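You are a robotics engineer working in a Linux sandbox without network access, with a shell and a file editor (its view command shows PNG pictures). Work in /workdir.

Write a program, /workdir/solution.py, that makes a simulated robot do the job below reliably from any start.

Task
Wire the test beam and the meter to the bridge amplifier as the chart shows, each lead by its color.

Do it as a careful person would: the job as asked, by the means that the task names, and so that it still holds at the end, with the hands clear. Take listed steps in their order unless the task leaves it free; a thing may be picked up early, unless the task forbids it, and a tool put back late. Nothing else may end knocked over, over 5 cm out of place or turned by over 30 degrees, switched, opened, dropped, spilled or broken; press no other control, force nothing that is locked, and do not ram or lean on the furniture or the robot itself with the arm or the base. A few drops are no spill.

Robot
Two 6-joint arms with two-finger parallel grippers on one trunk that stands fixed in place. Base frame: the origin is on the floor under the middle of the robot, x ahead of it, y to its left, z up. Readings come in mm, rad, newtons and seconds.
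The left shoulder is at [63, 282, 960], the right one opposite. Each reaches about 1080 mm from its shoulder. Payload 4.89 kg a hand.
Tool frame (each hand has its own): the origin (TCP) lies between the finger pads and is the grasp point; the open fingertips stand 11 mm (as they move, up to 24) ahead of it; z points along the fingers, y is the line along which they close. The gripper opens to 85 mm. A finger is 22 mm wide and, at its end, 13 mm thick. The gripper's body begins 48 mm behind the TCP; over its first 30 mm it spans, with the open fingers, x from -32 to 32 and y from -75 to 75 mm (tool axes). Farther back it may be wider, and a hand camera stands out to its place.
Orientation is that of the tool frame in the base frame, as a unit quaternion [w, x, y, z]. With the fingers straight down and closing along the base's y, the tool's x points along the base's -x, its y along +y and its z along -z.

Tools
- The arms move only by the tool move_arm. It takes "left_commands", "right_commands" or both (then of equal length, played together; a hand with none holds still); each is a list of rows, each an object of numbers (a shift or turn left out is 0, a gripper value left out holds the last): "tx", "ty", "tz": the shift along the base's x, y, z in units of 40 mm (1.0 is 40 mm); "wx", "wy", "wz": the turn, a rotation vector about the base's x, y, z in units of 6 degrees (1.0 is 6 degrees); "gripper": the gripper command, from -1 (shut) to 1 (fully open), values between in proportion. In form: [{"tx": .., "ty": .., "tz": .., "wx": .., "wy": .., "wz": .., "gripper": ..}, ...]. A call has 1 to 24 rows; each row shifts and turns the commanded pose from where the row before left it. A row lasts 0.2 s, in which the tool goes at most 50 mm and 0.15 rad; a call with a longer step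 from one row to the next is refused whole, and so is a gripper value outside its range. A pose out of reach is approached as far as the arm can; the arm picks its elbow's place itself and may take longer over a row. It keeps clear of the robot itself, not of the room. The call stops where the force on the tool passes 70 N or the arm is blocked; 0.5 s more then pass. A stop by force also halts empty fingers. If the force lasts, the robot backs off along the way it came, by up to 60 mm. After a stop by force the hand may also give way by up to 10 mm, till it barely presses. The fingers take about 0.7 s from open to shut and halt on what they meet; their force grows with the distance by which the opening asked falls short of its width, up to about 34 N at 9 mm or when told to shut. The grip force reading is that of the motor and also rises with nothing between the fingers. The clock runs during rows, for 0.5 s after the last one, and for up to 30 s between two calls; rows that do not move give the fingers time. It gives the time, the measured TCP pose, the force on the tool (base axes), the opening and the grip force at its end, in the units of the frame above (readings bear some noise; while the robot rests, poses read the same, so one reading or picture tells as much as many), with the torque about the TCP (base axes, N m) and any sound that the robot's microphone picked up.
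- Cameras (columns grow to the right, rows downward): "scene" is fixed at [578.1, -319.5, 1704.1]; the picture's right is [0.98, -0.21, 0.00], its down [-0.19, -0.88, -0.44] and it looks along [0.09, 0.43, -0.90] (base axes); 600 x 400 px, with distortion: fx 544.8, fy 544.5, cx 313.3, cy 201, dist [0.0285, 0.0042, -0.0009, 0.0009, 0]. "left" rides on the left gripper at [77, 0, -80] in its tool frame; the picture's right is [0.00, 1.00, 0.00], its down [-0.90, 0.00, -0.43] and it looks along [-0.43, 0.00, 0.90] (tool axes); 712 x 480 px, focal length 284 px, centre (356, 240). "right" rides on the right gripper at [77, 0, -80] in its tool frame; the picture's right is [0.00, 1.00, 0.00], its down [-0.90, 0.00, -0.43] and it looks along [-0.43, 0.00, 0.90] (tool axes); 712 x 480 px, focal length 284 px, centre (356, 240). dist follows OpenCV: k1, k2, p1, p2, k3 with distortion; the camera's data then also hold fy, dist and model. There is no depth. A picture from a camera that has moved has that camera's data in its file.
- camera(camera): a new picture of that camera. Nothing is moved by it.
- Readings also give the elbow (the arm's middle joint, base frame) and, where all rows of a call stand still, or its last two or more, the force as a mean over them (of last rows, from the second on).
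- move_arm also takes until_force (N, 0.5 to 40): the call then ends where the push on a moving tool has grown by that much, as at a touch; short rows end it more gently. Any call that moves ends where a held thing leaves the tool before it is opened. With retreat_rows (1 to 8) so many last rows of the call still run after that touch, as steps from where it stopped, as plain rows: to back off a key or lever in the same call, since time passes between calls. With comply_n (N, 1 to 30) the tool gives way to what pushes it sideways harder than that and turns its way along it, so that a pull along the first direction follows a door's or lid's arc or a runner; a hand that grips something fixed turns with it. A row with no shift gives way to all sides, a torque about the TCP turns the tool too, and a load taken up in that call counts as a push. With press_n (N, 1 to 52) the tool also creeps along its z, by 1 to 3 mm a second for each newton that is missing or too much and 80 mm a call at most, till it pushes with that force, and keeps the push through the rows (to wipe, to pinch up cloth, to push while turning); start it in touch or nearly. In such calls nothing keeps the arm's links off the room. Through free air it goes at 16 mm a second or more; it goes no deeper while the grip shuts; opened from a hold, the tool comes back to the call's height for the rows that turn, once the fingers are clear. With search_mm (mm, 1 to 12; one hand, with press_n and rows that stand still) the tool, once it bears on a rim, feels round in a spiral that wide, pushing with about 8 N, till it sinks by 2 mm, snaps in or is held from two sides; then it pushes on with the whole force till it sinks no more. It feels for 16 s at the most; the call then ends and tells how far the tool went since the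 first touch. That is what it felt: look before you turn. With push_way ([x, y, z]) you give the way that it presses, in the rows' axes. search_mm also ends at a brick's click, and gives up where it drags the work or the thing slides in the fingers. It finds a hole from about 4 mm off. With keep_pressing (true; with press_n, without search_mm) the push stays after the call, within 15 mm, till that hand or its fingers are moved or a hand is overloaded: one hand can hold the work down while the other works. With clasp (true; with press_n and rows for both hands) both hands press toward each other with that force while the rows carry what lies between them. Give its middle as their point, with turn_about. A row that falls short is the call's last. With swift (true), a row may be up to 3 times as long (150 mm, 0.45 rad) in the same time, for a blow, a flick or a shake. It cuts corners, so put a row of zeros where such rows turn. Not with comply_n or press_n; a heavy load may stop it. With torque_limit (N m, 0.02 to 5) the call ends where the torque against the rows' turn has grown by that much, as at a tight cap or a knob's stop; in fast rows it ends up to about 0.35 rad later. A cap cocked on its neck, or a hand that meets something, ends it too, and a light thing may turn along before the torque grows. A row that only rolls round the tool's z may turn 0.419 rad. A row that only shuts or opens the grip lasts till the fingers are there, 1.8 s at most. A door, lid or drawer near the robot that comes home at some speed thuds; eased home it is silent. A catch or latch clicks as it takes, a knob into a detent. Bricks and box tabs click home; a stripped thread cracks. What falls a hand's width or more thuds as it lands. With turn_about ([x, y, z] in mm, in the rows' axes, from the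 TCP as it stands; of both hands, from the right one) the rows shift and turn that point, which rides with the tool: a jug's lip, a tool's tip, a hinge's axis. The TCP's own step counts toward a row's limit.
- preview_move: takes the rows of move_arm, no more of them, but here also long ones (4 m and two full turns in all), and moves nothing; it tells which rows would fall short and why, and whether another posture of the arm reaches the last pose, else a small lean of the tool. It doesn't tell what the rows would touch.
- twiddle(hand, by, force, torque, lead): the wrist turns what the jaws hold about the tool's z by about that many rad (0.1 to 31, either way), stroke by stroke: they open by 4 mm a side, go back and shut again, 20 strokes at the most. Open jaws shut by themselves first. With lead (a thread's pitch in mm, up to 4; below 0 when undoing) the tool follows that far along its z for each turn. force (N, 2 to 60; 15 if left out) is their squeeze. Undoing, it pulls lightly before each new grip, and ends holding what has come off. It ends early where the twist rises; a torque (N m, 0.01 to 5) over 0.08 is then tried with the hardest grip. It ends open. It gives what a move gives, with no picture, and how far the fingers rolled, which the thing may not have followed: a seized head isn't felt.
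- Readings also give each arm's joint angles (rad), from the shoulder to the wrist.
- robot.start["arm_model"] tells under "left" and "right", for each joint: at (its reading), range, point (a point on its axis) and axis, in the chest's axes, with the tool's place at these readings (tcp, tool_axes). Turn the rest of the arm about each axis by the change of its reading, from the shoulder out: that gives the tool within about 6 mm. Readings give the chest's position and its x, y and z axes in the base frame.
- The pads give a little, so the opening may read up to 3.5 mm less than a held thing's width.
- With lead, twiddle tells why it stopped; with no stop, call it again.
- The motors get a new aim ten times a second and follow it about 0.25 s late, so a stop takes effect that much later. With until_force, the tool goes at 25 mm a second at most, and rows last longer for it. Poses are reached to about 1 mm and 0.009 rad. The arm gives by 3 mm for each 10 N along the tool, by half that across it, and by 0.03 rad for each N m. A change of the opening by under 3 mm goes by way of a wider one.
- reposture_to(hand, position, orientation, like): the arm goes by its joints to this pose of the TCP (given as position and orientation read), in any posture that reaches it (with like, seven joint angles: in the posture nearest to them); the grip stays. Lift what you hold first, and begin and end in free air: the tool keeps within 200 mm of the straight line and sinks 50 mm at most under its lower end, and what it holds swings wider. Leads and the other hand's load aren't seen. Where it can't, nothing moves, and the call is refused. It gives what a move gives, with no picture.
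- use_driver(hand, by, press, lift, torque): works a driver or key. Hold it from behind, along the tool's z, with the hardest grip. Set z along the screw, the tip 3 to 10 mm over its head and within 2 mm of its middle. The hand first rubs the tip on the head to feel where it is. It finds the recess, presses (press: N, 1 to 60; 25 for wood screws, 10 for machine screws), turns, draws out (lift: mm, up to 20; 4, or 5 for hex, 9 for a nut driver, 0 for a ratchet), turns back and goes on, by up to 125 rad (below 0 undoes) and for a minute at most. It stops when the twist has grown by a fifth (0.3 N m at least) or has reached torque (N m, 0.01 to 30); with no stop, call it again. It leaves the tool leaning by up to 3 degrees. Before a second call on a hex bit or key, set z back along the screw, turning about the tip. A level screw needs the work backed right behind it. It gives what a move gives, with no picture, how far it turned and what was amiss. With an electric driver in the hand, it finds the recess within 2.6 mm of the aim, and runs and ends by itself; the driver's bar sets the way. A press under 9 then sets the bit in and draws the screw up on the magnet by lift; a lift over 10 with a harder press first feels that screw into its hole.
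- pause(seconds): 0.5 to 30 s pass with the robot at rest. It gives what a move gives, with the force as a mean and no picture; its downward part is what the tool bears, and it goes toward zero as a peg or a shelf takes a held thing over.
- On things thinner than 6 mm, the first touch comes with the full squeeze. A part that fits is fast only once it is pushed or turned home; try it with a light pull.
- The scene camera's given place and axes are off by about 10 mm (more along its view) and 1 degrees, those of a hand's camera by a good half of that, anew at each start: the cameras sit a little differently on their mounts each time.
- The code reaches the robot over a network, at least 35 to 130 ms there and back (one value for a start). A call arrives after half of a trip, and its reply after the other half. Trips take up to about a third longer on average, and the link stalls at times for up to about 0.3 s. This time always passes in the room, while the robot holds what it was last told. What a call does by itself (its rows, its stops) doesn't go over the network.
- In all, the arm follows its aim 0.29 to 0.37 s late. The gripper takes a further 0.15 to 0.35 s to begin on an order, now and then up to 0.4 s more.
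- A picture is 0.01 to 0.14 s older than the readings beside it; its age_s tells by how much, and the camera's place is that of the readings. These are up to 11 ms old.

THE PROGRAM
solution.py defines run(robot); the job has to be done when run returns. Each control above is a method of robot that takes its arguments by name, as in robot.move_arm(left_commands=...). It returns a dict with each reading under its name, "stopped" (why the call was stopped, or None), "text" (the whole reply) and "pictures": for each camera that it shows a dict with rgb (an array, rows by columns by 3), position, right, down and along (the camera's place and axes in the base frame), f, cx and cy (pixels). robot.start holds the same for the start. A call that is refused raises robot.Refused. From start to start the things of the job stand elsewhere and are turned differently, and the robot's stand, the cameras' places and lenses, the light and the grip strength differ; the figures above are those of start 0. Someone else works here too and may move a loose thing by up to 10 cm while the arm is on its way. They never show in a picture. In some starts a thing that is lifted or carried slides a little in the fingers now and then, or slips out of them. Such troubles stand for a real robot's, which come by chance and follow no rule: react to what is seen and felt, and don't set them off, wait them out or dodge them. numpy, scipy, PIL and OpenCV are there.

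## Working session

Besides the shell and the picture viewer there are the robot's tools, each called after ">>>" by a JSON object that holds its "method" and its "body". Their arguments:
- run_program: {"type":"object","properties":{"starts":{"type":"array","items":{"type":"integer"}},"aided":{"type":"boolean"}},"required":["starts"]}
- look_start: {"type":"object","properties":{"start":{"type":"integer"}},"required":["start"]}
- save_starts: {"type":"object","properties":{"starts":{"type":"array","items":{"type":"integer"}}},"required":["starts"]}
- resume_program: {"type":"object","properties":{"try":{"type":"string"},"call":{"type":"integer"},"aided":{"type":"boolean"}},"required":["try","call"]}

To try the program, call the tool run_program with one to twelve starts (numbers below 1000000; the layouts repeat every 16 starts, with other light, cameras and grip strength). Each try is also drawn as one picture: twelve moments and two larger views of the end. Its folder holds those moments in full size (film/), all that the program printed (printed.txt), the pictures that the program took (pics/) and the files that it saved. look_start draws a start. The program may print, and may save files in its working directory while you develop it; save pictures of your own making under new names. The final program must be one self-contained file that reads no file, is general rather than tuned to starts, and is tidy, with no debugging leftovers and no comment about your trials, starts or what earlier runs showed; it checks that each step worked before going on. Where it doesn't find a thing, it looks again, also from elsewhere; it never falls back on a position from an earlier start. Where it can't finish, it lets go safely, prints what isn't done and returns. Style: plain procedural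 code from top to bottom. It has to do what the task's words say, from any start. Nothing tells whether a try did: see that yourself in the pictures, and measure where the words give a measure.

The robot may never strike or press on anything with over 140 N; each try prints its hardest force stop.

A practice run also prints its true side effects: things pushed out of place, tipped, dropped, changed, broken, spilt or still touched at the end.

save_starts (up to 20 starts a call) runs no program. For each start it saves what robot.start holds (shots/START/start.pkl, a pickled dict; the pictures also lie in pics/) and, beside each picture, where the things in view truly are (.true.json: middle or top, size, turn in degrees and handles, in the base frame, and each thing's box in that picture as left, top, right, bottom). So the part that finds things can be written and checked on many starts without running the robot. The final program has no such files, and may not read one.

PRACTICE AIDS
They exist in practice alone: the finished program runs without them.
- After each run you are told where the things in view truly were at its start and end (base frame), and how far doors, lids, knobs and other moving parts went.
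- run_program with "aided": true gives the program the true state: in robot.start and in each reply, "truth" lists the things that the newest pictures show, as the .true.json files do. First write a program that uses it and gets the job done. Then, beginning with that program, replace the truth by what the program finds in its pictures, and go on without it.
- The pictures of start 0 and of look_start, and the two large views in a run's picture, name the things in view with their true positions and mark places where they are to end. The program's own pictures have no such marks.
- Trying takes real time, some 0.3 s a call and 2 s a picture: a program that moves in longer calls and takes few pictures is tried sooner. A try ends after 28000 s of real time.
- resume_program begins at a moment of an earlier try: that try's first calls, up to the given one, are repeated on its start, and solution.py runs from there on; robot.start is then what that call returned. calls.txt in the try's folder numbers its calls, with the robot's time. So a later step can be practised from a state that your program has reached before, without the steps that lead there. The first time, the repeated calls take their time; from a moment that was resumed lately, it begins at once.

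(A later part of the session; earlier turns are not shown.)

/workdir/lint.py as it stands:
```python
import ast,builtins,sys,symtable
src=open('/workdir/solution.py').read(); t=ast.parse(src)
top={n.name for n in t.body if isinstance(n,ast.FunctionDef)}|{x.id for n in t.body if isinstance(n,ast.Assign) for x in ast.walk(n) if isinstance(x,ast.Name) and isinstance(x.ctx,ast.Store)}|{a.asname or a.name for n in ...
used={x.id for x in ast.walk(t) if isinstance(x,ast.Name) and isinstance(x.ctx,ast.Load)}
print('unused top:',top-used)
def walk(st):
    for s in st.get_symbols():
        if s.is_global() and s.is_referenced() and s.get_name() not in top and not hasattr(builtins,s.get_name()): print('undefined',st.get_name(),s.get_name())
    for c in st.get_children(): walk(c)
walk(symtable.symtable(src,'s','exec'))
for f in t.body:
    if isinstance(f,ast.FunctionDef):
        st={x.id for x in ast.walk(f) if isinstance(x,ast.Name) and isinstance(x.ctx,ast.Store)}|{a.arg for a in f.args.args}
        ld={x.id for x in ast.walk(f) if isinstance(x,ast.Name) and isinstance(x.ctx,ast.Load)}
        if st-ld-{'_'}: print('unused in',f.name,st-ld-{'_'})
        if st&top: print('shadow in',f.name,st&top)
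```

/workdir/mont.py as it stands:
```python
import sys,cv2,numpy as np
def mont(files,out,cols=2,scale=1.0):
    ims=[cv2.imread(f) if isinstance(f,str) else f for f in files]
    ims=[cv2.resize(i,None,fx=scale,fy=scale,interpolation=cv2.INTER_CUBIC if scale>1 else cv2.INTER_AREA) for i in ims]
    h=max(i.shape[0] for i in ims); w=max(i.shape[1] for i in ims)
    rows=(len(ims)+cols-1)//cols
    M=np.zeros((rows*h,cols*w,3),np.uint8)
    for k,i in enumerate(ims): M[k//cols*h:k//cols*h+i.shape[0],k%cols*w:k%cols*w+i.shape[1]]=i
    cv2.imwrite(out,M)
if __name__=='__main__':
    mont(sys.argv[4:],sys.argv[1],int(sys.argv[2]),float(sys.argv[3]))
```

```bash
cd /workdir && cat src/70_insert* src/90_job*
```

```text
# ---------------------------------------------------------------- plugging in

def pose_for(held, middle, axis, roll=0.0):
    """The hand's pose that brings the held plug's barrel to this place and direction."""
    side = turn(axis * np.radians(roll)) @ np.cross(UP, axis)
    in_tool = np.column_stack([held.axis, (0, 1, 0), np.cross(held.axis, (0, 1, 0))])
    axes = np.column_stack([axis, side, np.cross(axis, side)]) @ in_tool.T
    if axes[2, 2] > 0:
        axes = turn(axis * np.pi) @ axes
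    return middle - axes @ held.middle, axes


def holding():
    return reading("finger_gap") > 2 * RADIUS - 2.0


def pin_depth(held, job):
    position, axes = measured_pose()
    return (position + axes @ (held.middle + (BARREL / 2 + PIN) * held.axis) - job.socket) @ job.inward


def push_in(held, job):
    """Push the pin ahead, giving way sideways; tells whether it snapped home."""
    for _ in range(16):
        force, depth = np.array(reading("wrist_force")), pin_depth(held, job)
        push, limit = -force @ job.inward, 8.0 if depth < 4.0 else 20.0
        if "snap" in state.heard:
            note("snap", depth, force)
            return True
        if push > limit or not holding() or depth > PIN + 3.0:
            note("miss", depth, force)
            return False
        step = np.clip((limit + 3.0 - push) / 4.0, 1.0, 4.0) + max(-depth - 1.0, 0.0)
        sideways = (force + push * job.inward) / 8.0 * (depth > 2.0)
        shift(step * job.inward + sideways, step=3.0)
    return False


def plug_in(held, job):
    """Carry the held plug to its socket and push it home; tells whether it is seated."""
    seated = job.socket - BARREL / 2 * job.inward
    for roll in (0.0, -8.0, -15.0, -22.0):
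        position, axes = pose_for(held, seated, job.inward, roll)
        if spare_reach(position, axes) > 20.0:
            break
    ready = position - (PIN + 5.0) * job.inward
    if not move(ready + 25.0 * UP - 5.0 * job.inward, axes, **GENTLY):
        note("snag", reading("wrist_force"), state.reply["stopped"])
        return False
    across = np.cross(job.inward, UP)
    for right, up in ((0, 0), (0, 1.5), (0, -1.5), (1.5, 0), (-1.5, 0)):
        if not (move(ready + right * across + up * UP, **GENTLY) and holding()):
            note("snag low", reading("wrist_force"), state.reply["stopped"])
            return False
        if push_in(held, job):
            note("home", (measured_pose()[0] - position), right, up)
            return True
        shift(-(max(pin_depth(held, job), 0.0) + 6.0) * job.inward, step=4.0)
    return False


def let_go():
    """Take the load off the hand, open it a little and lift it away."""
    shift(np.array(reading("wrist_force")) / 5.0)
    set_fingers(23.0)
    shift(-50.0 * state.aim[1][:, 2], step=15.0)
    rise(110.0)


def plug_in_socket(view, job):
    """The plug that sticks in the job's socket as this picture shows it, or None."""
    guess = SimpleNamespace(color=job.color, middle=job.socket - (BARREL / 2 + 3.0) * job.inward, axis=job.inward)
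    plug = fit_plug(view, guess, (job.inward, np.cross(job.inward, UP)), UP, (9.0, 1.5, 4.0))
    share = about_plug(view, view.plug_maps[job.color], plug, np.linspace(-14.0, 4.0, 10), [-3.0, 0.0, 3.0]).mean()
    note("in socket", job.color, job.panel, share, plug.edges, (job.socket - plug.middle) @ job.inward - BARREL / 2)
    return plug if share * min(plug.edges, 0.5) > 0.25 else None


def push_home(job, plug):
    """Grip a plug that stands out of its socket and push it in."""
    grasp = grasp_at(plug.middle - 3.0 * job.inward, job.inward, 15, 0, 23.0)
    position = grasp.position + (HOLE_HEIGHT - RADIUS) * UP
    move(position + 60.0 * UP, grasp.axes, opening=grasp.opening)
    if move(position, **GENTLY):
        set_fingers(0.0)
        push_in(SimpleNamespace(middle=(plug.middle - position) @ grasp.axes, axis=job.inward @ grasp.axes), job)
    let_go()


def set_down(height):
    """Lower what the hand holds till it lies on the bench, with the hand about this high, and let go of it."""
    if holding():
        move(np.r_[state.aim[0][:2], height + 18.0], **GENTLY)
        move(np.r_[state.aim[0][:2], height - 3.0], step=2.0, until_force=3.0)
        shift(1.5 * UP)
    release(23.0)


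def lay_down(held, grasp, place):
    """Lay the held plug at this place, turned toward the panels; with none or no way there, where it lay."""
    moved = False
    if place is not None and holding() and rise(CARRY_HEIGHT, **GENTLY):
        axes = swing_to_panels(grasp, grasp.axes @ held.axis, 180.0) @ grasp.axes
        moved = move(np.r_[(place - axes @ held.middle)[:2], state.aim[0][2]], axes, **GENTLY)
    if holding() and not moved:
        move(np.r_[grasp.position[:2], state.aim[0][2]], grasp.axes, step=10.0)
    note("lay down", place, moved, holding())
    set_down(grasp.position[2])


# ---------------------------------------------------------------- the job

def make_jobs(wiring):
    """One job for each plug; wiring maps a color to its sockets, as (panel name, index)."""
    return [SimpleNamespace(color=color, panel=name, index=index, done=False,
                            socket=socket_places(state.panels[name])[index] + (HOLE_HEIGHT - DISC_HEIGHT) * UP,
                            inward=heading(state.panels[name].azimuth))
            for color, ends in wiring.items() for name, index in ends]


def overview(sideways=0.0, back=175.0, height=230.0):
    """A picture of the bench in front of the panels."""
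    rise(130.0)
    move(state.middle - back * state.ahead + sideways * state.across + height * UP,
         hand_axes(state.azimuth, 0.0), opening=85.0)
    return look_at_bench()


def find_plugs(view, color):
    """This lead's loose plugs, as far as they show; places where none was found before count less."""
    plugs = loose_plugs(view, color, state.middle - 130.0 * state.ahead, 430.0)
    for plug in plugs:
        plug.match *= 0.8 ** sum(np.linalg.norm(plug.middle - blank) < 12.0 for blank in state.blanks)
    plugs = sorted(plugs, key=lambda plug: -plug.match)[:len(open_jobs(color))]
    for plug in plugs:
        plug.line = lead_pixels(view, plug)
        plug.partners = [other for other in plugs if other is not plug]
    return plugs


def search_plugs(color, view, plugs):
    """Look from other places till all loose plugs of the lead show plainly; gives the best view and its plugs."""
    for place in ((-150.0, 130.0, 170.0), (150.0, 130.0, 170.0), (0.0, 230.0, 130.0), (0.0, 40.0, 200.0),
                  (-220.0, 220.0, 200.0), (220.0, 220.0, 200.0)):
        if sum(plug.match > 0.55 for plug in plugs) == len(open_jobs(color)):
            break
        other_view = overview(*place)
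        found = find_plugs(other_view, color)
        if sum(plug.match for plug in found) > sum(plug.match for plug in plugs):
            view, plugs = other_view, found
    return view, plugs


def drawback(view, color, leads):
    """What speaks against working on this lead now; leads holds the loose plugs by color."""
    others = [plug for plugs in leads.values() for plug in plugs if plug.color != color]
    on_top = {other.color for other in others for plug in leads[color] if lies_under(view, plug, other)}
    ends = [job.socket @ state.across for job in state.jobs if job.color == color]
    to_be_covered = [other for other in others if before_panels(other.middle) < CLEAR_OF_LEADS - 25.0
                     and min(ends) - 30.0 < other.middle @ state.across < max(ends) + 30.0]
    near_edge = len(open_jobs(color)) == 2 and any(before_panels(plug.middle) > state.depth - 45.0
                                                   for plug in leads[color])
    return (20.0 * len(on_top) + len(to_be_covered) + 4.5 * (len(ends) == 1) - 10.0 * near_edge
            - 6.0 * len(done_jobs(color)) - 3.0 * (state.steps[color] > 0)
            + 4.0 * max(state.steps[color] - 6, 0))


def is_buried(view, plug):
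    """Whether a finished lead hangs over the plug or its cable, or keeps the hand from it."""
    room = obstacles(view, plug, trace_cable(view, plug, 10.0))
    return sample(room.high, plug.line[:150], 0.0).max() > 0.7 or barrel_grasp(plug.middle, plug.axis) is None


def merit_as_first(job, plug, partner):
    """How good it is to begin a lead with this job and plug, going by how that would leave the partner.

    The partner should lie far from the socket, and stay easy to grip when the cable has turned it.
    """
    away = (partner.middle - job.socket) * (1, 1, 0)
    middle = partner.middle - max(np.linalg.norm(away) - CABLE_LENGTH + 15.0, 10.0) * unit(away)
    turned = wrap(azimuth_of(partner.axis) - state.azimuth) + 0.55 * (job.socket - plug.middle) @ state.across
    grasp = barrel_grasp(middle, heading(state.azimuth + np.clip(turned, -68.0, 72.0)))
    return np.linalg.norm(away) + 150.0 * bool(grasp and grasp.fit_to_plug_in)


def next_pair(jobs, plugs):
    """The job to do next on a lead and the plug for it, so that the lead's ends don't cross."""
    if len(plugs) == 1:
        return min(jobs, key=lambda job: np.linalg.norm(job.socket - plugs[0].middle)), plugs[0]
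    to_right = np.cross(plugs[0].axis + plugs[1].axis + 0.5 * state.ahead, UP)
    plugs = sorted(plugs, key=lambda plug: plug.middle @ to_right)
    jobs = sorted(jobs, key=lambda job: job.socket @ state.across)
    return max(zip(jobs, plugs, plugs[::-1]), key=lambda choice: merit_as_first(*choice))[:2]


def do_job(job, wide_view, guess, most_clutter):
    """Try to bring a plug to the job's socket; tells whether it could be picked up."""
    view, plug = find_again(guess, 15.0)
    if plug is None:
        note("not found")
        state.blanks.append(guess.middle)
        return False
    grasp = barrel_grasp(plug.middle, plug.axis)
    room = obstacles(view, plug, trace_cable(view, plug, 50.0))
    mess = grasp and under_fingers(room, grasp) + clutter(room, plug.middle + 24.0 * plug.axis, plug.axis, 9.0, 7.0)
    note("grasp", plug.middle, azimuth_of(plug.axis), plug.match, grasp and (grasp.tilt, grasp.azimuth), "mess", mess)
    if grasp is None or mess > most_clutter:
        return False
    held = pick_up(plug, grasp)
    if held is None:
        state.blanks.append(plug.middle)
        return False
    job.done = (rise(CARRY_HEIGHT, **GENTLY) and holding() and grasp.fit_to_plug_in
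                and (sits_well(held) or state.steps[job.color] > 6) and plug_in(held, job))
    note("outcome", job.color, job.panel, job.done)
    if job.done:
        let_go()
    else:
        places = (place for _, place in open_places(wide_view, plug)
                  if lead_allows(plug, guess.partners, place, 30.0))
        lay_down(held, grasp, next(places, None))
    return True


def advance(color, view, plugs):
    """One step on a lead: draw a plug out from under the others, or bring one to its socket."""
    jobs = open_jobs(color)
    view, plugs = search_plugs(color, view, plugs)
    note("lead", color, [(plug.middle[:2], azimuth_of(plug.axis), plug.match) for plug in plugs])
    if not plugs:
        state.steps[color] += 3
        return
    if len(jobs) == 2 and state.steps[color] <= 3:
        for plug in plugs:
            if is_buried(view, plug) and draw_out(view, plug):
                return
    job, plug = next_pair(jobs, plugs)
    if not (do_job(job, view, plug, 15.0 + 15.0 * state.steps[color]) or draw_out(view, plug)):
        do_job(job, view, plug, np.inf)


def wire_leads():
    """Look at the bench, take the most promising step, and so on till all is done or tried enough."""
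    state.blanks, state.steps = [], dict.fromkeys(COLORS, 0)
    while colors := [color for color in COLORS if open_jobs(color) and state.steps[color] < MOST_STEPS]:
        view = overview()
        leads = {color: find_plugs(view, color) for color in colors}
        costs = [drawback(view, color, leads) for color in colors]
        color = colors[np.argmin(costs)]
        note("leads", colors, costs)
        state.steps[color] += 1
        advance(color, view, leads[color])


def check_sockets():
    """See which plugs are in their sockets and push home any that stands out; tells whether all was well."""
    all_well = True
    for name, panel in state.panels.items():
        view = look_down_on(panel.middle - 70.0 * state.ahead)
        for job in state.jobs:
            if job.panel == name:
                plug = plug_in_socket(view, job)
                job.done = plug is not None and (job.socket - plug.middle) @ job.inward < BARREL / 2 + 3.5
                all_well = all_well and job.done
                if plug is not None and not job.done:
                    push_home(job, plug)
                    job.done = True
    return all_well


def wire_up():
    """The whole job; gives what isn't done."""
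    park_left_hand()
    if not survey():
        return ["all leads, as the sockets were not found"]
    state.middle = np.mean([panel.middle for panel in state.panels.values()], axis=0)
    state.azimuth = np.mean([panel.azimuth for panel in state.panels.values()])
    state.ahead, state.across = heading(state.azimuth), heading(state.azimuth - 90.0)
    wiring = read_chart()
    if not wiring:
        return ["all leads, as the chart could not be read"]
    state.jobs = make_jobs(wiring)
    state.depth = bench_depth(overview())
    note("wiring", wiring, "depth", state.depth)
    for _ in range(ROUNDS):
        wire_leads()
        if check_sockets():
            break
    return [f"the {job.color} plug on the {job.panel}" for job in state.jobs if not job.done]


def run(robot):
    state.robot, state.reply, state.table = robot, robot.start, BENCH_HEIGHT
    state.aim, state.aim_count = measured_pose(), 4
    try:
        left_over = wire_up()
    except robot.Refused as refusal:
        left_over = [f"the rest of the wiring, as a move was refused: {refusal}"]
        state.aim, state.aim_count = measured_pose(), 1
        set_down(state.table + FINGER_TIP)
    rise(230.0)
    print("Not done: " + "; ".join(left_over) + "." if left_over else "All leads are wired as the chart shows.")
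```

```bash
cd /workdir && cat off.py t19.py t17.py dev_fault.py build.py && cat dev_log.py
```

```text
import glob,json,cv2,pickle,numpy as np
import core
from core import *
def load(path):
    p=json.load(open(path[:-4]+'.json')); p['rgb']=cv2.imread(path)[...,::-1].copy(); return make_view(p,None,85.)
def views(run): return [load(f) for f in sorted(glob.glob(run+'/pics/*_right.png'))[1:]]
def setup(run):
    d=pickle.load(open(run+'/data.pkl','rb')); state.mount=d['mount']; state.table=d['table']; state.panels={k:SimpleNamespace(**v) for k,v in d['panels'].items()}; state.middle=np.mean([p.middle for p in state.panels.values()],0); state.azimuth=np.mean([p.azimuth for p in state.panels.values()]); state.depth=330.; state.ahead,state.across=heading(state.azimuth),heading(state.azimuth-90.); return d
def save(name,rgb,scale=1,g=.7):
    im=(255*(np.clip(np.nan_to_num(rgb),0,255)/255.)**g).astype(np.uint8)
    if im.ndim==3: im=im[...,::-1]
    cv2.imwrite('v/'+name+'.png',cv2.resize(im,None,fx=scale,fy=scale,interpolation=cv2.INTER_CUBIC))
def jobs_at(d,i):
    state.jobs=[SimpleNamespace(**j) for j in d.get('jobs',[])]
    for j,k in zip(state.jobs,d['data'][i].get('done',[])): j.done=k
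    state.blanks=[]; state.depth=268.
    if 'arm' in d: state.robot=SimpleNamespace(start=d['arm'])
state.jobs=[]
from off import *
from mont import mont
import sys
core.note=lambda *a:None
ims=[]
for a in sys.argv[1:]:
    run,i,c,x,y=a.split(':'); i=int(i)
    d=setup('runs/'+run.replace('_','_start')); jobs_at(d,i); e=d['data'][i]
    v=add_color_maps(make_view(e['pic'],e['hand'],e['gap'])); near=loose_plugs(v,c,np.array([float(x),float(y),746.]),30.)
    im=(255*(v.rgb/255.)**.75).astype(np.uint8)[...,::-1].copy(); im=cv2.resize(im,None,fx=2,fy=2,interpolation=cv2.INTER_CUBIC)
    if near:
        p=near[0]; cable=trace_cable(v,p,260.); room=obstacles(v,p,cable); out=[]
        for k,q in enumerate(cable):
            col=(0,0,255)
            if 2<=k<len(cable)-2:
                way=unit((cable[k-2]-cable[k+2])*(1,1,0))
                g=next(filter(is_possible,(grasp_at(q,way,t,s,14.) for t,s in ((2,0),(2,180),(15,0),(15,180),(24,-30),(24,30),(24,-150),(24,150)))),None)
                out.append('%d:%s'%(5*k,'x' if g is None else '%d'%under_fingers(room,g)))
                if g is not None: col=(0,255,0) if under_fingers(room,g)<60 else (0,255,255)
            cv2.circle(im,tuple(int(t) for t in project(v,q)*2+.5),2,col,-1)
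        print(a,round(azimuth_of(p.axis)),round(p.match,2),' '.join(out))
    else: print(a,'not seen')
    im=im[0:660,330:1100][::-1,::-1].copy(); cv2.putText(im,a,(5,22),0,.7,(0,255,255),2); ims.append(cv2.resize(im,None,fx=.7,fy=.7,interpolation=cv2.INTER_AREA))
mont(ims,'v/m.png',3)
from off import *
import time
core.note=lambda *a:print('   ',*[np.round(x,1) if isinstance(x,(float,np.ndarray)) else x for x in a])
for run,i,c in (('012_start34',38,'green'),('012_start37',38,'green'),('012_start38',42,'green'),('012_start34',35,'green'),('012_start37',35,'green'),('012_start38',39,'green'),('012_start41',43,'green'),('012_start32',38,'blue'),('012_start32',42,'blue')):
    d=setup('runs/'+run); jobs_at(d,i); e=d['data'][i]
    v=add_color_maps(make_view(e['pic'],e['hand'],e['gap'])); plugs=find_plugs(v,c)
    print(run,i)
    for p in plugs:
        t=time.time(); g=barrel_grasp(p.middle,p.axis); t=time.time()-t
        print('  ',p.middle.round(),round(azimuth_of(p.axis)),round(p.match,2),g and (g.tilt,round(g.azimuth),round(hand_clearance(g.position,g.axes,g.opening),1)),'%.2fs'%t,'buried',is_buried(v,p))
        t=time.time(); pl=open_places(v,p); gs=cable_grasps(v,p); others=[o for o in plugs if o is not p]
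        plans=[(g.cost+cost/2,g,place) for g in gs for cost,place in pl if lead_allows(p,others,place,g.trail)]
        b=plans and min(plans,key=lambda x:x[0]); print('     plans',len(plans),b and (b[1].trail,b[1].cost,b[1].tilt,b[2].round(),round(before_panels(b[2]))),'%.2fs'%(time.time()-t))
    if len(plugs)==2: j,p=next_pair(open_jobs(c),plugs); print('   first',j.panel,p.middle.round())


# ---- development only
import pickle as _pk
_LOG=[]; _VIEWS=[]
def _fmt(x):
    if isinstance(x,(float,np.floating)): return '%.2f'%x if abs(x)<10 else '%.1f'%x
    if isinstance(x,np.ndarray): return '['+' '.join(_fmt(float(y)) for y in x.ravel())+']'
    if isinstance(x,(tuple,list)): return '('+' '.join(_fmt(y) for y in x)+')'
    return str(x)
def note(*a):
    with open('log.txt','a') as f: print('c%d t%.0f v%d'%(state.robot.n,state.reply['clock'],len(_VIEWS)-1),*[_fmt(x) for x in a],file=f)
class _Proxy:
    def __init__(s,r): s.r=r; s.n=0; s.start=r.start; s.Refused=r.Refused; s.last=None
    def __getattr__(s,k):
        f=getattr(s.r,k)
        def g(*a,**kw):
            out=f(*a,**kw)
            if k!='preview_move': s.n+=1
            if k=='camera': s.last=out
            elif k=='move_arm':
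                F=np.linalg.norm(out['right_wrist_force']); h=[l for l in out['text'].splitlines() if l.startswith('heard')]
                if (out['stopped'] and 'until_force' not in kw) or F>30 or (h and 'snap' not in h[0]): open('log.txt','a').write('c%d !! stop %s %s %s\n'%(s.n,out['stopped'],out['right_wrist_force'],h))
                _LOG.append((s.n,out['clock'],out['right_position'],out['right_wrist_force'],out['right_finger_gap'],out['stopped']))
            return out
        return g
_look=look
def look():
    v=_look(); r=state.robot.last
    _VIEWS.append(dict(pic=r['pictures']['right'],hand=v.hand,gap=v.gap,truth=r.get('truth'),n=state.robot.n,done=[j.done for j in getattr(state,'jobs',[])]))
    return v
_run=run
def run(robot):
    try:
        _run(_Proxy(robot)); overview()
    finally:
        _pk.dump(dict(data=_VIEWS,log=_LOG,mount=state.mount,panels={k:vars(v) for k,v in state.panels.items()},table=state.table,jobs=[vars(j) for j in getattr(state,'jobs',[])],arm=dict((k,robot.start[k]) for k in ('arm_model','chest position'))),open('data.pkl','wb'))

import os as _os
_rng=np.random.default_rng(int(_os.getcwd().rsplit('start',1)[-1])+1000)
_drops=set(_rng.choice(9,3,replace=False).tolist()); _count=[0]; _pulled=[]
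_plug_in=plug_in
def plug_in(held,job):
    k=_count[0]; _count[0]+=1
    if k not in _drops: return _plug_in(held,job)
    position,axes=pose_for(held,job.socket-BARREL/2*job.inward,job.inward)
    goal=position-(PIN+10.0)*job.inward+25.0*UP; f=_rng.uniform(0.3,1.0)
    p,a=state.aim
    move(p+f*(goal-p),turn(f*turn_between(a,axes))@a,**GENTLY)
    set_fingers(30.0); play([{},{},{}]); set_fingers(0.0)
    note("FAULT drop",job.color,job.panel,f,state.aim[0],reading("finger_gap"))
    return False
_check=check_sockets
def check_sockets():
    if not _pulled:
        for job,out in zip(_rng.choice([j for j in state.jobs if j.done],2,replace=False),(8.0,30.0)):
            _pulled.append(job)
            middle=job.socket-BARREL/2*job.inward
            g=grasp_at(middle-3.0*job.inward,job.inward,15,0,23.0); p=g.position+(HOLE_HEIGHT-RADIUS)*UP
            rise(140.0); move(p+60*UP,g.axes,opening=23.0)
            if move(p,**GENTLY):
                set_fingers(0.0); shift(-out*job.inward,step=2.0)
                note("FAULT pull",job.color,job.panel,out,reading("wrist_force"),state.heard)
            let_go()
    return _check()
import glob,sys
parts=sorted(glob.glob('/workdir/src/[0-9]*.py'))
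txt=''.join(open(p).read() for p in parts).rstrip('\n')+'\n'
open('/workdir/core.py','w').write(txt)
if len(sys.argv)>1:
    open('/workdir/solution.py','w').write(txt+open(sys.argv[1]).read() if sys.argv[1]!='final' else ''.join(l for l in txt.splitlines(True) if not l.lstrip().startswith('note(')))


# ---- development only
import pickle as _pk
_LOG=[]; _VIEWS=[]
def _fmt(x):
    if isinstance(x,(float,np.floating)): return '%.2f'%x if abs(x)<10 else '%.1f'%x
    if isinstance(x,np.ndarray): return '['+' '.join(_fmt(float(y)) for y in x.ravel())+']'
    if isinstance(x,(tuple,list)): return '('+' '.join(_fmt(y) for y in x)+')'
    return str(x)
def note(*a):
    with open('log.txt','a') as f: print('c%d t%.0f v%d'%(state.robot.n,state.reply['clock'],len(_VIEWS)-1),*[_fmt(x) for x in a],file=f)
class _Proxy:
    def __init__(s,r): s.r=r; s.n=0; s.start=r.start; s.Refused=r.Refused; s.last=None
    def __getattr__(s,k):
        f=getattr(s.r,k)
        def g(*a,**kw):
            out=f(*a,**kw)
            if k!='preview_move': s.n+=1
            if k=='camera': s.last=out
            elif k=='move_arm':
                F=np.linalg.norm(out['right_wrist_force']); h=[l for l in out['text'].splitlines() if l.startswith('heard')]
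                if (out['stopped'] and 'until_force' not in kw) or F>30 or (h and 'snap' not in h[0]): open('log.txt','a').write('c%d !! stop %s %s %s\n'%(s.n,out['stopped'],out['right_wrist_force'],h))
                _LOG.append((s.n,out['clock'],out['right_position'],out['right_wrist_force'],out['right_finger_gap'],out['stopped']))
            return out
        return g
_look=look
def look():
    v=_look(); r=state.robot.last
    _VIEWS.append(dict(pic=r['pictures']['right'],hand=v.hand,gap=v.gap,truth=r.get('truth'),n=state.robot.n,done=[j.done for j in getattr(state,'jobs',[])]))
    return v
_run=run
def run(robot):
    try:
        _run(_Proxy(robot)); overview()
    finally:
        _pk.dump(dict(data=_VIEWS,log=_LOG,mount=state.mount,panels={k:vars(v) for k,v in state.panels.items()},table=state.table,jobs=[vars(j) for j in getattr(state,'jobs',[])],arm=dict((k,robot.start[k]) for k in ('arm_model','chest position'))),open('data.pkl','wb'))
```

```bash
cd /workdir && cat src/30_camera* src/45_survey* src/47_chart* src/40_sockets*
```

```text
# ---------------------------------------------------------------- pictures

def make_view(picture, hand, gap):
    given_axes = np.column_stack([picture["right"], picture["down"], picture["along"]])
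    return SimpleNamespace(rgb=picture["rgb"].astype(np.float32), hand=hand, gap=gap,
                           given_place=np.array(picture["position"], float),
                           given_axes=Rotation.from_matrix(given_axes).as_matrix(),
                           focal=picture["f"], centre=np.array([picture["cx"], picture["cy"]]))


def look():
    play([{}])
    picture = state.robot.camera(camera="right")["pictures"]["right"]
    return make_view(picture, measured_pose(), reading("finger_gap"))


def camera_pose(view, mount=None):
    """The camera's true place and axes: the given ones, put right by the calibrated mount."""
    mount = state.mount if mount is None else mount
    return view.given_place + view.given_axes @ mount[:3], view.given_axes @ turn(mount[3:])


def project(view, points, mount=None):
    place, axes = camera_pose(view, mount)
    local = (points - place) @ axes
    return local[..., :2] / np.maximum(local[..., 2:], 1.0) * view.focal + view.centre


def sample(image, pixels, outside=np.nan):
    """The image's values at an array of pixels that has one or two dimensions."""
    grid = np.asarray(pixels, np.float32).reshape(-1, pixels.shape[-2], 2)
    values = cv2.remap(image, grid, None, cv2.INTER_LINEAR, borderMode=cv2.BORDER_CONSTANT,
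                       borderValue=(outside,) * 4)
    return values.reshape(pixels.shape[:-1] + image.shape[2:])


def plane_points(origin, across, down, columns, rows):
    """A grid of points in a plane, to draw a true-to-scale picture of it."""
    return origin + rows[:, None, None] * down + columns[None, :, None] * across


def blur(image, sigma):
    return cv2.GaussianBlur(image.astype(np.float32), (0, 0), sigma)


def peaks(score, size, least):
    """Rows and columns of the local maxima, the highest first."""
    rows, columns = np.nonzero((score >= cv2.dilate(score, np.ones((size, size)))) & (score > least))
    order = np.argsort(-score[rows, columns])
    return rows[order], columns[order]


def aim_camera(target, azimuth, tilt, distance, roll=0.0):
    """The hand's pose that shows the target at this distance, clear of the fingers."""
    axes = hand_axes(azimuth, tilt, roll)
    return target - axes @ (CAMERA_PLACE + distance * CLEAR_SIGHT), axes


def measure_panels():
    """Calibrate the camera and the rough panels on their sockets from several sides; tells whether that fits."""
    beam, amplifier = state.panels["beam"], state.panels["amplifier"]
    between = (socket_places(beam)[-1] + socket_places(amplifier)[0]) / 2
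    views, sightings = [], []
    for target, slew, tilt, distance, roll in (
            (between, 0, 45, 260, 0), (amplifier.middle, -35, 40, 190, 0),
            (amplifier.middle, 0, 55, 170, 25), (amplifier.middle, 30, 35, 190, 0),
            (beam.middle, 35, 40, 190, 0), (beam.middle, 0, 55, 170, -25),
            (beam.middle, -30, 35, 190, 0), (between - 60 * heading(beam.azimuth), 0, 15, 190, 0)):
        move(*aim_camera(target, beam.azimuth + slew, tilt, distance, roll))
        views.append(look())
        sightings += sight_sockets(views[-1], 10.0)
        if not sightings:
            return False
        calibrate(sightings)
    sightings = [each for view in views for each in sight_sockets(view, 3.0)]
    counts = [sum(name == panel for _, name, _, _ in sightings) for panel in state.panels]
    return min(counts) >= 8 and np.median(calibrate(sightings)) < 0.6


def survey():
    """Look for both panels from one place after another, and measure them; tells whether that worked."""
    state.mount, state.panels = np.zeros(6), {}
    for place in ((620, -210, 1010), (620, -130, 960), (500, -260, 960), (740, -260, 960),
                  (620, -340, 1010), (620, -40, 1060)):
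        move(np.array(place, float), hand_axes(90, 30), opening=85.0)
        state.panels.update(spot_panels(look()))
        if len(state.panels) == len(SOCKET_COUNT):
            if measure_panels():
                return True
            state.mount, state.panels = np.zeros(6), {}
    return False


# ---------------------------------------------------------------- the chart

def find_bars(rgb, thickness):
    """The left and right end of each long line under this thickness that lies about level in the picture."""
    dark = -np.log(blur(rgb.min(2), 0.6) + 5)
    ridge = cv2.morphologyEx(dark, cv2.MORPH_TOPHAT, np.ones((thickness, 1), np.uint8))
    crest = (ridge > 0.25) & (ridge > 0.6 * cv2.dilate(ridge, np.ones((5, 1), np.uint8)))
    lines = cv2.morphologyEx(np.uint8(crest), cv2.MORPH_OPEN, np.ones((1, 15), np.uint8))
    _, labels, boxes, _ = cv2.connectedComponentsWithStats(lines)
    bars = []
    for label, (left, _, width, _, area) in enumerate(boxes):
        if 60 < width < 300 and area < 9 * width:
            rows, columns = np.nonzero(labels == label)
            line = np.poly1d(np.polyfit(columns, rows, 1))
            bars.append([(column, line(column)) for column in (left - 0.5, left + width - 0.5)])
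    return bars


def find_chart(rgb):
    """The homography from (share of a bar's length, row number) to pixels, or None."""
    bars = np.array(sorted(find_bars(rgb, 9) + find_bars(rgb, 13), key=lambda bar: bar[0][1] + bar[1][1]))
    count = len(COLORS)
    table = np.float32([(end, row) for row in range(count) for end in (0, 1)])
    best, least = None, 2.5
    for top, bottom in combinations(bars, 2):
        length = np.linalg.norm(top[1] - top[0])
        if 0.4 * length < np.linalg.norm(bottom.mean(0) - top.mean(0)) < 1.2 * length:
            chosen = [np.linalg.norm(bars - guess, axis=2).sum(1).argmin()
                      for guess in np.linspace(top, bottom, count)]
            ends = np.float32(bars[chosen].reshape(-1, 2))
            mapping = cv2.findHomography(table, ends)[0] if len(set(chosen)) == count else None
            if mapping is not None:
                miss = np.linalg.norm(cv2.perspectiveTransform(table[None], mapping)[0] - ends, axis=1).mean()
                if miss < least:
                    best, least = mapping, miss
    return best


def chart_patch(rgb, mapping, alongs, rows):
    return sample(rgb, cv2.perspectiveTransform(np.float32(np.dstack(np.meshgrid(alongs, rows))), mapping), 0.0)


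def lettering(patch):
    """The word on a label, light on dark or dark on light, cut out and brought to one size; and its width."""
    gray = patch[..., :2].mean(2)
    low, ground, high = np.percentile(gray[8:-8, 8:-8], (2, 50, 98))
    ink = (gray - ground) / (max(high - ground, low - ground, key=abs) + 1e-6)
    ink = np.clip(ink - np.percentile(ink, 20, axis=1, keepdims=True).clip(0.0), 0.0, 1.0)
    _, labels = cv2.connectedComponents(np.uint8(ink > 0.45))
    cut_off = np.r_[0, labels[:, 0], labels[:, -1]]
    rows, columns = np.nonzero(np.isin(labels, np.setdiff1d(labels[15:-12], cut_off)))
    if len(rows) == 0:
        return np.zeros(24 * 48), 1.0
    word = ink[rows.min():rows.max() + 1, columns.min():columns.max() + 1]
    scaled = blur(cv2.resize(word, (48, 24), interpolation=cv2.INTER_AREA), 1.0).ravel()
    return unit(scaled - scaled.mean() + 1e-6), word.shape[1] / word.shape[0]


def socket_labels(view, panel):
    """The words over a panel's sockets."""
    grids = [plane_points(socket, heading(panel.azimuth - 90.0), UP, np.arange(-19.0, 19.0, 0.25),
                          np.arange(25.5, 10.0, -0.25)) for socket in socket_places(panel)]
    return [lettering(sample(view.rgb, project(view, grid), 0.0)) for grid in grids]


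def pair_up(scores, least):
    """Each row's column, if every pair scores at least that and is the best of its column; else None."""
    rows, columns = linear_sum_assignment(-scores)
    note("pairs", scores[rows, columns], (scores[rows, columns] - np.sort(scores, axis=0)[-2][columns]))
    if scores[rows, columns].min() < least or np.any(scores.argmax(0)[columns] != rows):
        return None
    return dict(zip(rows.tolist(), columns.tolist()))


def decode_chart(view, labels):
    """For each color, the sockets at its bar's ends as (panel name, index); None if that isn't plain."""
    rgb = np.ascontiguousarray(view.rgb[::-1, ::-1])
    mapping = find_chart(rgb)
    if mapping is None:
        return None
    rows, middle = range(len(COLORS)), np.linspace(0.2, 0.8, 30)
    ratios = np.array([np.median(chart_patch(rgb, mapping, middle, [row])[0], axis=0)
                       / np.median(chart_patch(rgb, mapping, middle, [row + 0.25])[0] + 1, axis=0) for row in rows])
    tints = ratios / (ratios.mean(1, keepdims=True) + 0.05)
    tints -= tints.mean(1, keepdims=True)
    typical = np.array([TINTS.get(color, (0.0, 0.0, 0.0)) for color in COLORS])
    colors = pair_up(-np.linalg.norm(tints[:, None] - typical, axis=2), -0.9)
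    if colors is None:
        return None
    wiring = {COLORS[colors[row]]: [] for row in rows}
    for name, alongs in (("beam", np.linspace(-0.48, 0.0, 150)), ("amplifier", np.linspace(1.0, 1.52, 162))):
        words = [lettering(chart_patch(rgb, mapping, alongs, row + np.linspace(-0.52, 0.26, 50))) for row in rows]
        sockets = pair_up(np.array([[word @ label - 0.3 * abs(np.log(width / label_width))
                                     for label, label_width in labels[name]] for word, width in words]), 0.5)
        if sockets is None:
            return None
        for row, index in sockets.items():
            wiring[COLORS[colors[row]]].append((name, index))
    return wiring


def read_chart():
    """Match the words on the chart with those on the panels, from as many places as it takes."""
    for sideways, height, distance in ((50.0, 200.0, 160.0), (0.0, 170.0, 140.0), (110.0, 220.0, 190.0),
                                       (-70.0, 200.0, 170.0), (170.0, 190.0, 150.0), (50.0, 260.0, 180.0)):
        labels = {}
        for name, panel in state.panels.items():
            move(*aim_camera(panel.middle + 35.0 * UP, panel.azimuth, 55.0, distance))
            labels[name] = socket_labels(look(), panel)
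        move(state.middle + sideways * state.across - 50.0 * state.ahead + height * UP,
             hand_axes(state.azimuth, 55.0))
        wiring = decode_chart(look(), labels)
        if wiring:
            return wiring
    return None

# ---------------------------------------------------------------- sockets

def socket_places(panel):
    """A panel's sockets, from left to right as one faces it."""
    steps = (np.arange(panel.count) - (panel.count - 1) / 2) * SOCKET_PITCH
    return panel.middle + steps[:, None] * heading(panel.azimuth - 90.0)


def spot_panels(view):
    """Rough panels: even rows of dark discs, four on blue and five on a pale ground."""
    place, axes = camera_pose(view)
    ahead = heading(azimuth_of(axes[:, 2]))
    across, height = np.cross(ahead, UP), BENCH_HEIGHT + DISC_HEIGHT
    grid = plane_points(np.r_[place[:2], height], across, ahead,
                        np.arange(-480, 480, 1.5), np.arange(150, 750, 2.0))
    light = np.log(blur(view.rgb.max(2), 0.5) + 5)
    spokes = [np.cos(a) * across + np.sin(a) * UP for a in np.radians(np.arange(0, 360, 30))]
    inner = np.array([sample(light, project(view, grid + 5.0 * spoke)) for spoke in spokes])
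    outer = np.array([sample(light, project(view, grid + 10.5 * spoke)) for spoke in spokes])
    score = np.nan_to_num(outer.mean(0) - inner.mean(0) - 1.5 * outer.std(0) - inner.std(0), nan=-1)
    rows, columns = (index[:80] for index in peaks(score, 9, 0.03))
    spots, scores = grid[rows, columns], score[rows, columns]
    ground = np.log(sample(view.rgb + 5, project(view, spots - 14.0 * UP), 5.0))
    is_blue = ground[:, 2] - ground[:, 0] > 0.45
    panels = {}
    for name, count in SOCKET_COUNT.items():
        own = is_blue == (name == "beam")
        points, weights, best = spots[own], scores[own], 0.0
        for first in points:
            for last in points:
                scale = SOCKET_PITCH * (count - 1) / max(np.linalg.norm(last - first), 1.0)
                if not 0.8 < scale < 1.25 or unit(last - first) @ across < 0.7:
                    continue
                misses = np.linalg.norm(np.linspace(first, last, count)[:, None] - points, axis=2)
                total = weights[misses.argmin(1)].sum()
                if misses.min(1).max() < 4.5 and total > best:
                    best = total
                    panels[name] = SimpleNamespace(
                        count=count, middle=place + ((first + last) / 2 - place) * scale,
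                        azimuth=azimuth_of(last - first) + 90.0)
    return panels


def find_socket(view, guess, azimuth, leeway):
    """The pixel of the socket within this leeway of the guess, or None."""
    step, across = 0.25, heading(azimuth - 90.0)
    ticks = np.arange(-10.0, 10.1, step)
    radius = np.hypot(*np.meshgrid(ticks, ticks))
    model = blur((radius > 7.5) + 0.7 * ((radius > 2.3) & (radius < 3.1)), 0.7 / step)
    ticks = np.arange(-10.0 - leeway, 10.1 + leeway, step)
    patch = sample(view.rgb.max(2), project(view, plane_points(guess, across, UP, ticks, ticks)))
    if np.isnan(patch).any():
        return None
    match = cv2.matchTemplate(patch, model, cv2.TM_CCOEFF_NORMED)
    _, quality, _, (column, row) = cv2.minMaxLoc(match)
    if quality < 0.8 or not (0 < row < len(match) - 1 and 0 < column < len(match) - 1):
        return None
    offset = []
    for index, (low, top, high) in ((column, match[row, column - 1:column + 2]),
                                    (row, match[row - 1:row + 2, column])):
        offset.append((index + 0.5 * (low - high) / (low - 2 * top + high)) * step - leeway)
    return project(view, guess + offset[0] * across + offset[1] * UP)


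def sight_sockets(view, leeway):
    """(view, panel name, index, pixel) of each socket that shows plainly."""
    sightings, place = [], camera_pose(view)[0]
    for name, panel in state.panels.items():
        for index, socket in enumerate(socket_places(panel)):
            if unit(socket - place) @ heading(panel.azimuth) > 0.5:
                pixel = find_socket(view, socket, panel.azimuth, leeway)
                if pixel is not None:
                    sightings.append((view, name, index, pixel))
    return sightings


def calibrate(sightings):
    """Fit the camera's mount and both panels to the sightings; gives each sighting's miss."""
    def unpack(values):
        return {name: SimpleNamespace(count=SOCKET_COUNT[name], middle=own[:3], azimuth=own[3])
                for name, own in zip(SOCKET_COUNT, values[6:].reshape(2, 4))}

    def misses(values):
        sockets = {name: socket_places(panel) for name, panel in unpack(values).items()}
        errors = [project(view, sockets[name][index], values[:6]) - pixel
                  for view, name, index, pixel in sightings]
        return np.r_[np.ravel(errors), values[:3] / 20.0, values[3:6] / 0.04,
                     (values - first)[6:] / 200.0]

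    first = np.concatenate([state.mount] + [np.r_[state.panels[name].middle, state.panels[name].azimuth]
                                            for name in SOCKET_COUNT])
    fit = least_squares(misses, first, loss="soft_l1", f_scale=0.3, x_scale="jac")
    state.mount, state.panels = fit.x[:6], unpack(fit.x)
    state.table = np.mean([panel.middle[2] for panel in state.panels.values()]) - DISC_HEIGHT
    return np.linalg.norm(fit.fun[:2 * len(sightings)].reshape(-1, 2), axis=1)
```

```bash
cd /workdir && python3 build.py final && python3 lint.py; grep -n "note\|FAULT\|pickle\|open(" solution.py; wc -l solution.py; python3 -c "import solution"
```

```text
unused top: {'run'}
1271 solution.py
```

>>> {"method": "run_program", "body": {"starts": [79,80,81,82]}}

```text
start 79: the program ran to its end; ended at 647 s after 380 calls; force stops 0; side effects: none; picture: runs/016_start79/film.png
truly, at the start (base frame, mm): red lead middle [578.0, -224.0, 743.0]; red plug middle [589.0, -109.0, 746.0], turned -24.0 degrees; red plug middle [655.0, -138.0, 746.0], turned -24.0 degrees; black lead middle [453.0, -286.0, 742.0]; black plug middle [452.0, -170.0, 746.0], turned -18.0 degrees; black plug middle [520.0, -192.0, 746.0], turned -18.0 degrees; green lead middle [867.0, -220.0, 743.0]; green plug middle [823.0, -112.0, 746.0], turned 4.0 degrees; green plug middle [894.0, -107.0, 746.0], turned 4.0 degrees; blue lead middle [737.0, -261.0, 742.0]; blue plug middle [711.0, -147.0, 746.0], turned -5.0 degrees; blue plug middle [782.0, -154.0, 746.0], turned -5.0 degrees; yellow lead middle [980.0, -165.0, 743.0]; yellow plug middle [933.0, -99.0, 746.0], turned 2.0 degrees; wiring chart middle [870.0, 251.0, 873.0], turned 4.0 degrees
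truly, at the end (base frame, mm): red lead middle [652.0, -156.0, 761.0]; red plug middle [567.0, -54.0, 785.0], turned 0.0 degrees; red plug middle [736.0, -53.0, 785.0], turned 0.0 degrees; black lead middle [652.0, -145.0, 771.0]; black plug middle [531.0, -54.0, 785.0], turned 0.0 degrees; black plug middle [772.0, -54.0, 785.0], turned 0.0 degrees; green lead middle [724.0, -157.0, 765.0]; green plug middle [639.0, -53.0, 785.0], turned 0.0 degrees; green plug middle [808.0, -54.0, 785.0], turned 0.0 degrees; blue lead middle [724.0, -144.0, 768.0]; blue plug middle [603.0, -53.0, 785.0], turned 0.0 degrees; blue plug middle [844.0, -54.0, 785.0], turned 0.0 degrees; yellow lead middle [935.0, -143.0, 754.0]; yellow plug middle [880.0, -54.0, 785.0], turned 0.0 degrees; wiring chart middle [870.0, 251.0, 873.0], turned 4.0 degrees
All leads are wired as the chart shows.

start 80: the program ran to its end; ended at 731 s after 422 calls; force stops 0; side effects: none; picture: runs/016_start80/film.png
truly, at the start (base frame, mm): red lead middle [612.0, -109.0, 743.0]; red plug middle [531.0, -26.0, 746.0], turned 27.0 degrees; red plug middle [595.0, 6.0, 746.0], turned 27.0 degrees; black lead middle [351.0, -43.0, 743.0]; black plug middle [379.0, 70.0, 746.0], turned -32.0 degrees; black plug middle [440.0, 32.0, 746.0], turned -32.0 degrees; green lead middle [841.0, -94.0, 743.0]; green plug middle [781.0, 5.0, 746.0], turned 13.0 degrees; green plug middle [850.0, 22.0, 746.0], turned 13.0 degrees; blue lead middle [686.0, -115.0, 744.0]; blue plug middle [666.0, -1.0, 746.0], turned -8.0 degrees; blue plug middle [737.0, -10.0, 746.0], turned -8.0 degrees; yellow lead middle [944.0, -27.0, 743.0]; yellow plug middle [890.0, 14.0, 746.0], turned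 7.0 degrees; wiring chart middle [731.0, 372.0, 873.0], turned -4.0 degrees
truly, at the end (base frame, mm): red lead middle [600.0, -7.0, 764.0]; red plug middle [517.0, 97.0, 785.0], turned 0.0 degrees; red plug middle [686.0, 96.0, 785.0], turned 0.0 degrees; black lead middle [603.0, 7.0, 767.0]; black plug middle [481.0, 97.0, 785.0], turned 0.0 degrees; black plug middle [722.0, 97.0, 785.0], turned 0.0 degrees; green lead middle [673.0, -4.0, 760.0]; green plug middle [589.0, 97.0, 785.0], turned 0.0 degrees; green plug middle [758.0, 97.0, 785.0], turned 0.0 degrees; blue lead middle [673.0, 6.0, 767.0]; blue plug middle [553.0, 97.0, 785.0], turned 0.0 degrees; blue plug middle [794.0, 96.0, 785.0], turned 0.0 degrees; yellow lead middle [884.0, 7.0, 755.0]; yellow plug middle [830.0, 96.0, 785.0], turned 0.0 degrees; wiring chart middle [731.0, 372.0, 873.0], turned -4.0 degrees
All leads are wired as the chart shows.

start 81: the program ran to its end; ended at 673 s after 390 calls; force stops 0; side effects: none; picture: runs/016_start81/film.png
truly, at the start (base frame, mm): red lead middle [555.0, -129.0, 744.0]; red plug middle [558.0, -13.0, 746.0], turned -19.0 degrees; red plug middle [625.0, -36.0, 746.0], turned -19.0 degrees; black lead middle [477.0, -106.0, 743.0]; black plug middle [392.0, -28.0, 746.0], turned 30.0 degrees; black plug middle [453.0, 9.0, 746.0], turned 27.0 degrees; green lead middle [788.0, -92.0, 743.0]; green plug middle [735.0, 11.0, 746.0], turned 9.0 degrees; green plug middle [805.0, 23.0, 746.0], turned 9.0 degrees; blue lead middle [612.0, -83.0, 743.0]; blue plug middle [609.0, 34.0, 746.0], turned -18.0 degrees; blue plug middle [678.0, 12.0, 746.0], turned -18.0 degrees; yellow lead middle [885.0,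 -30.0, 743.0]; yellow plug middle [842.0, 10.0, 746.0], turned -8.0 degrees; wiring chart middle [650.0, 340.0, 873.0], turned 10.0 degrees
truly, at the end (base frame, mm): red lead middle [551.0, -5.0, 762.0]; red plug middle [467.0, 97.0, 785.0], turned 0.0 degrees; red plug middle [636.0, 97.0, 785.0], turned 0.0 degrees; black lead middle [552.0, 5.0, 770.0]; black plug middle [431.0, 96.0, 785.0], turned 1.0 degrees; black plug middle [672.0, 96.0, 785.0], turned 0.0 degrees; green lead middle [622.0, -5.0, 763.0]; green plug middle [539.0, 97.0, 785.0], turned 0.0 degrees; green plug middle [708.0, 97.0, 785.0], turned 0.0 degrees; blue lead middle [622.0, 7.0, 764.0]; blue plug middle [503.0, 97.0, 785.0], turned 0.0 degrees; blue plug middle [744.0, 96.0, 785.0], turned 0.0 degrees; yellow lead middle [835.0, 7.0, 756.0]; yellow plug middle [780.0, 96.0, 785.0], turned 0.0 degrees; wiring chart middle [650.0, 340.0, 873.0], turned 10.0 degrees
All leads are wired as the chart shows.

start 82: the program ran to its end; ended at 596 s after 348 calls; force stops 0; side effects: none; picture: runs/016_start82/film.png
truly, at the start (base frame, mm): red lead middle [453.0, -209.0, 743.0]; red plug middle [420.0, -97.0, 746.0], turned -2.0 degrees; red plug middle [492.0, -100.0, 746.0], turned -2.0 degrees; black lead middle [278.0, -194.0, 743.0]; black plug middle [293.0, -79.0, 746.0], turned -25.0 degrees; black plug middle [358.0, -109.0, 746.0], turned -25.0 degrees; green lead middle [740.0, -174.0, 743.0]; green plug middle [678.0, -76.0, 746.0], turned 15.0 degrees; green plug middle [747.0, -58.0, 746.0], turned 15.0 degrees; blue lead middle [582.0, -186.0, 743.0]; blue plug middle [543.0, -76.0, 746.0], turned 2.0 degrees; blue plug middle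 [614.0, -74.0, 746.0], turned 2.0 degrees; yellow lead middle [848.0, -126.0, 743.0]; yellow plug middle [810.0, -82.0, 746.0], turned -2.0 degrees; wiring chart middle [576.0, 274.0, 873.0], turned -8.0 degrees
truly, at the end (base frame, mm): red lead middle [503.0, -106.0, 761.0]; red plug middle [417.0, -4.0, 785.0], turned 0.0 degrees; red plug middle [586.0, -4.0, 785.0], turned 0.0 degrees; black lead middle [502.0, -95.0, 770.0]; black plug middle [381.0, -3.0, 785.0], turned 0.0 degrees; black plug middle [622.0, -4.0, 785.0], turned 0.0 degrees; green lead middle [575.0, -106.0, 765.0]; green plug middle [489.0, -3.0, 785.0], turned 0.0 degrees; green plug middle [658.0, -3.0, 785.0], turned 0.0 degrees; blue lead middle [573.0, -94.0, 768.0]; blue plug middle [453.0, -4.0, 785.0], turned 0.0 degrees; blue plug middle [694.0, -3.0, 785.0], turned 0.0 degrees; yellow lead middle [783.0, -92.0, 755.0]; yellow plug middle [730.0, -3.0, 785.0], turned 0.0 degrees; wiring chart middle [576.0, 274.0, 873.0], turned -8.0 degrees
All leads are wired as the chart shows.
```

View /workdir/runs/016_start80/film.png

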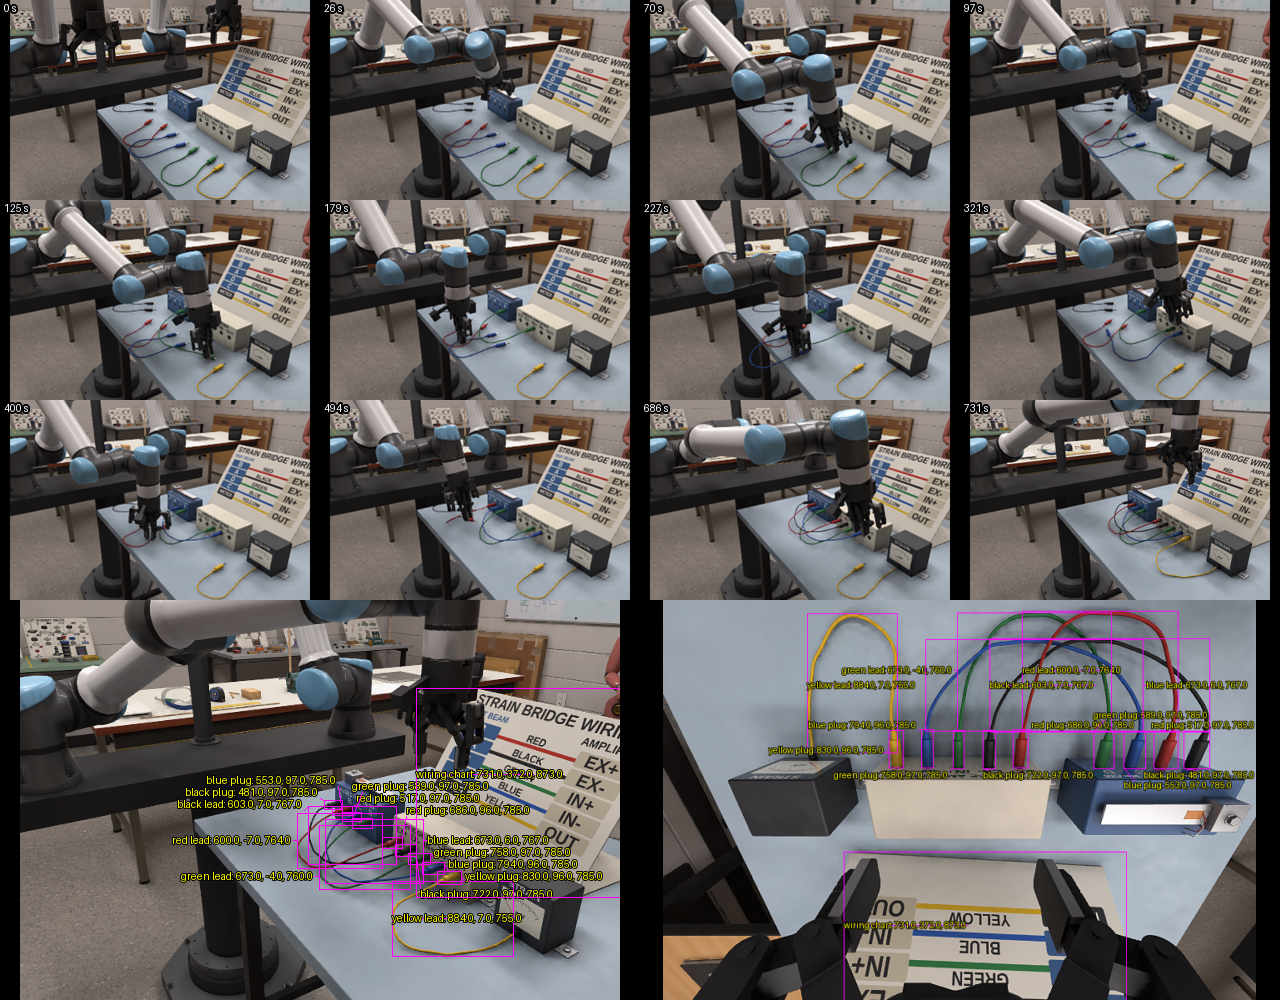

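```bash
cd /workdir && python3 t19.py 015_52:54:black:639:-117 015_48:52:black:652:66 015_50:51:black:585:-21 015_61:69:black:486:-113 015_48:108:blue:801:64
```

```text
015_52:54:black:639:-117 -97 0.62 
015_48:52:black:652:66 -117 0.82 10:x
015_50:51:black:585:-21 62 0.59 10:120 15:88 20:24 25:12 30:0 35:0 40:0 45:0 50:0 55:0 60:36 65:204 70:212 75:260 80:356 85:556 90:384 95:420 100:444 105:388 110:272 115:188 120:144 125:104 130:80 135:56 140:24 145:4 150:0 155:0 160:0 165:0 170:0 175:0 180:0 185:0 190:4 195:4 200:0 205:0 210:0 215:0 220:0 225:0 230:0 235:0 240:0 245:0 250:0
015_61:69:black:486:-113 133 0.9 10:144 15:192 20:292 25:364 30:424 35:456 40:472 45:460 50:460 55:444 60:432 65:396 70:372 75:344 80:312 85:292 90:256 95:220 100:184 105:152 110:136 115:136 120:152 125:184 130:208 135:240 140:248 145:260 150:256 155:240 160:272 165:284 170:336 175:360 180:344 185:336 190:292 195:280 200:260 205:276 210:324 215:388 220:392 225:388 230:348 235:308 240:292 245:280 250:300
015_48:108:blue:801:64 50 0.95 10:x 15:x 20:x 25:x 30:540 35:284 40:320 45:368 50:416 55:420 60:436 65:432 70:424 75:432 80:424 85:428 90:400 95:380 100:324 105:244 110:188 115:152 120:100 125:104 130:108 135:112 140:144 145:192 150:296 155:396 160:516 165:600 170:636 175:628 180:588 185:568 190:536 195:468 200:428 205:372 210:320 215:364 220:372 225:392 230:392 235:416 240:360 245:304 250:300
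```

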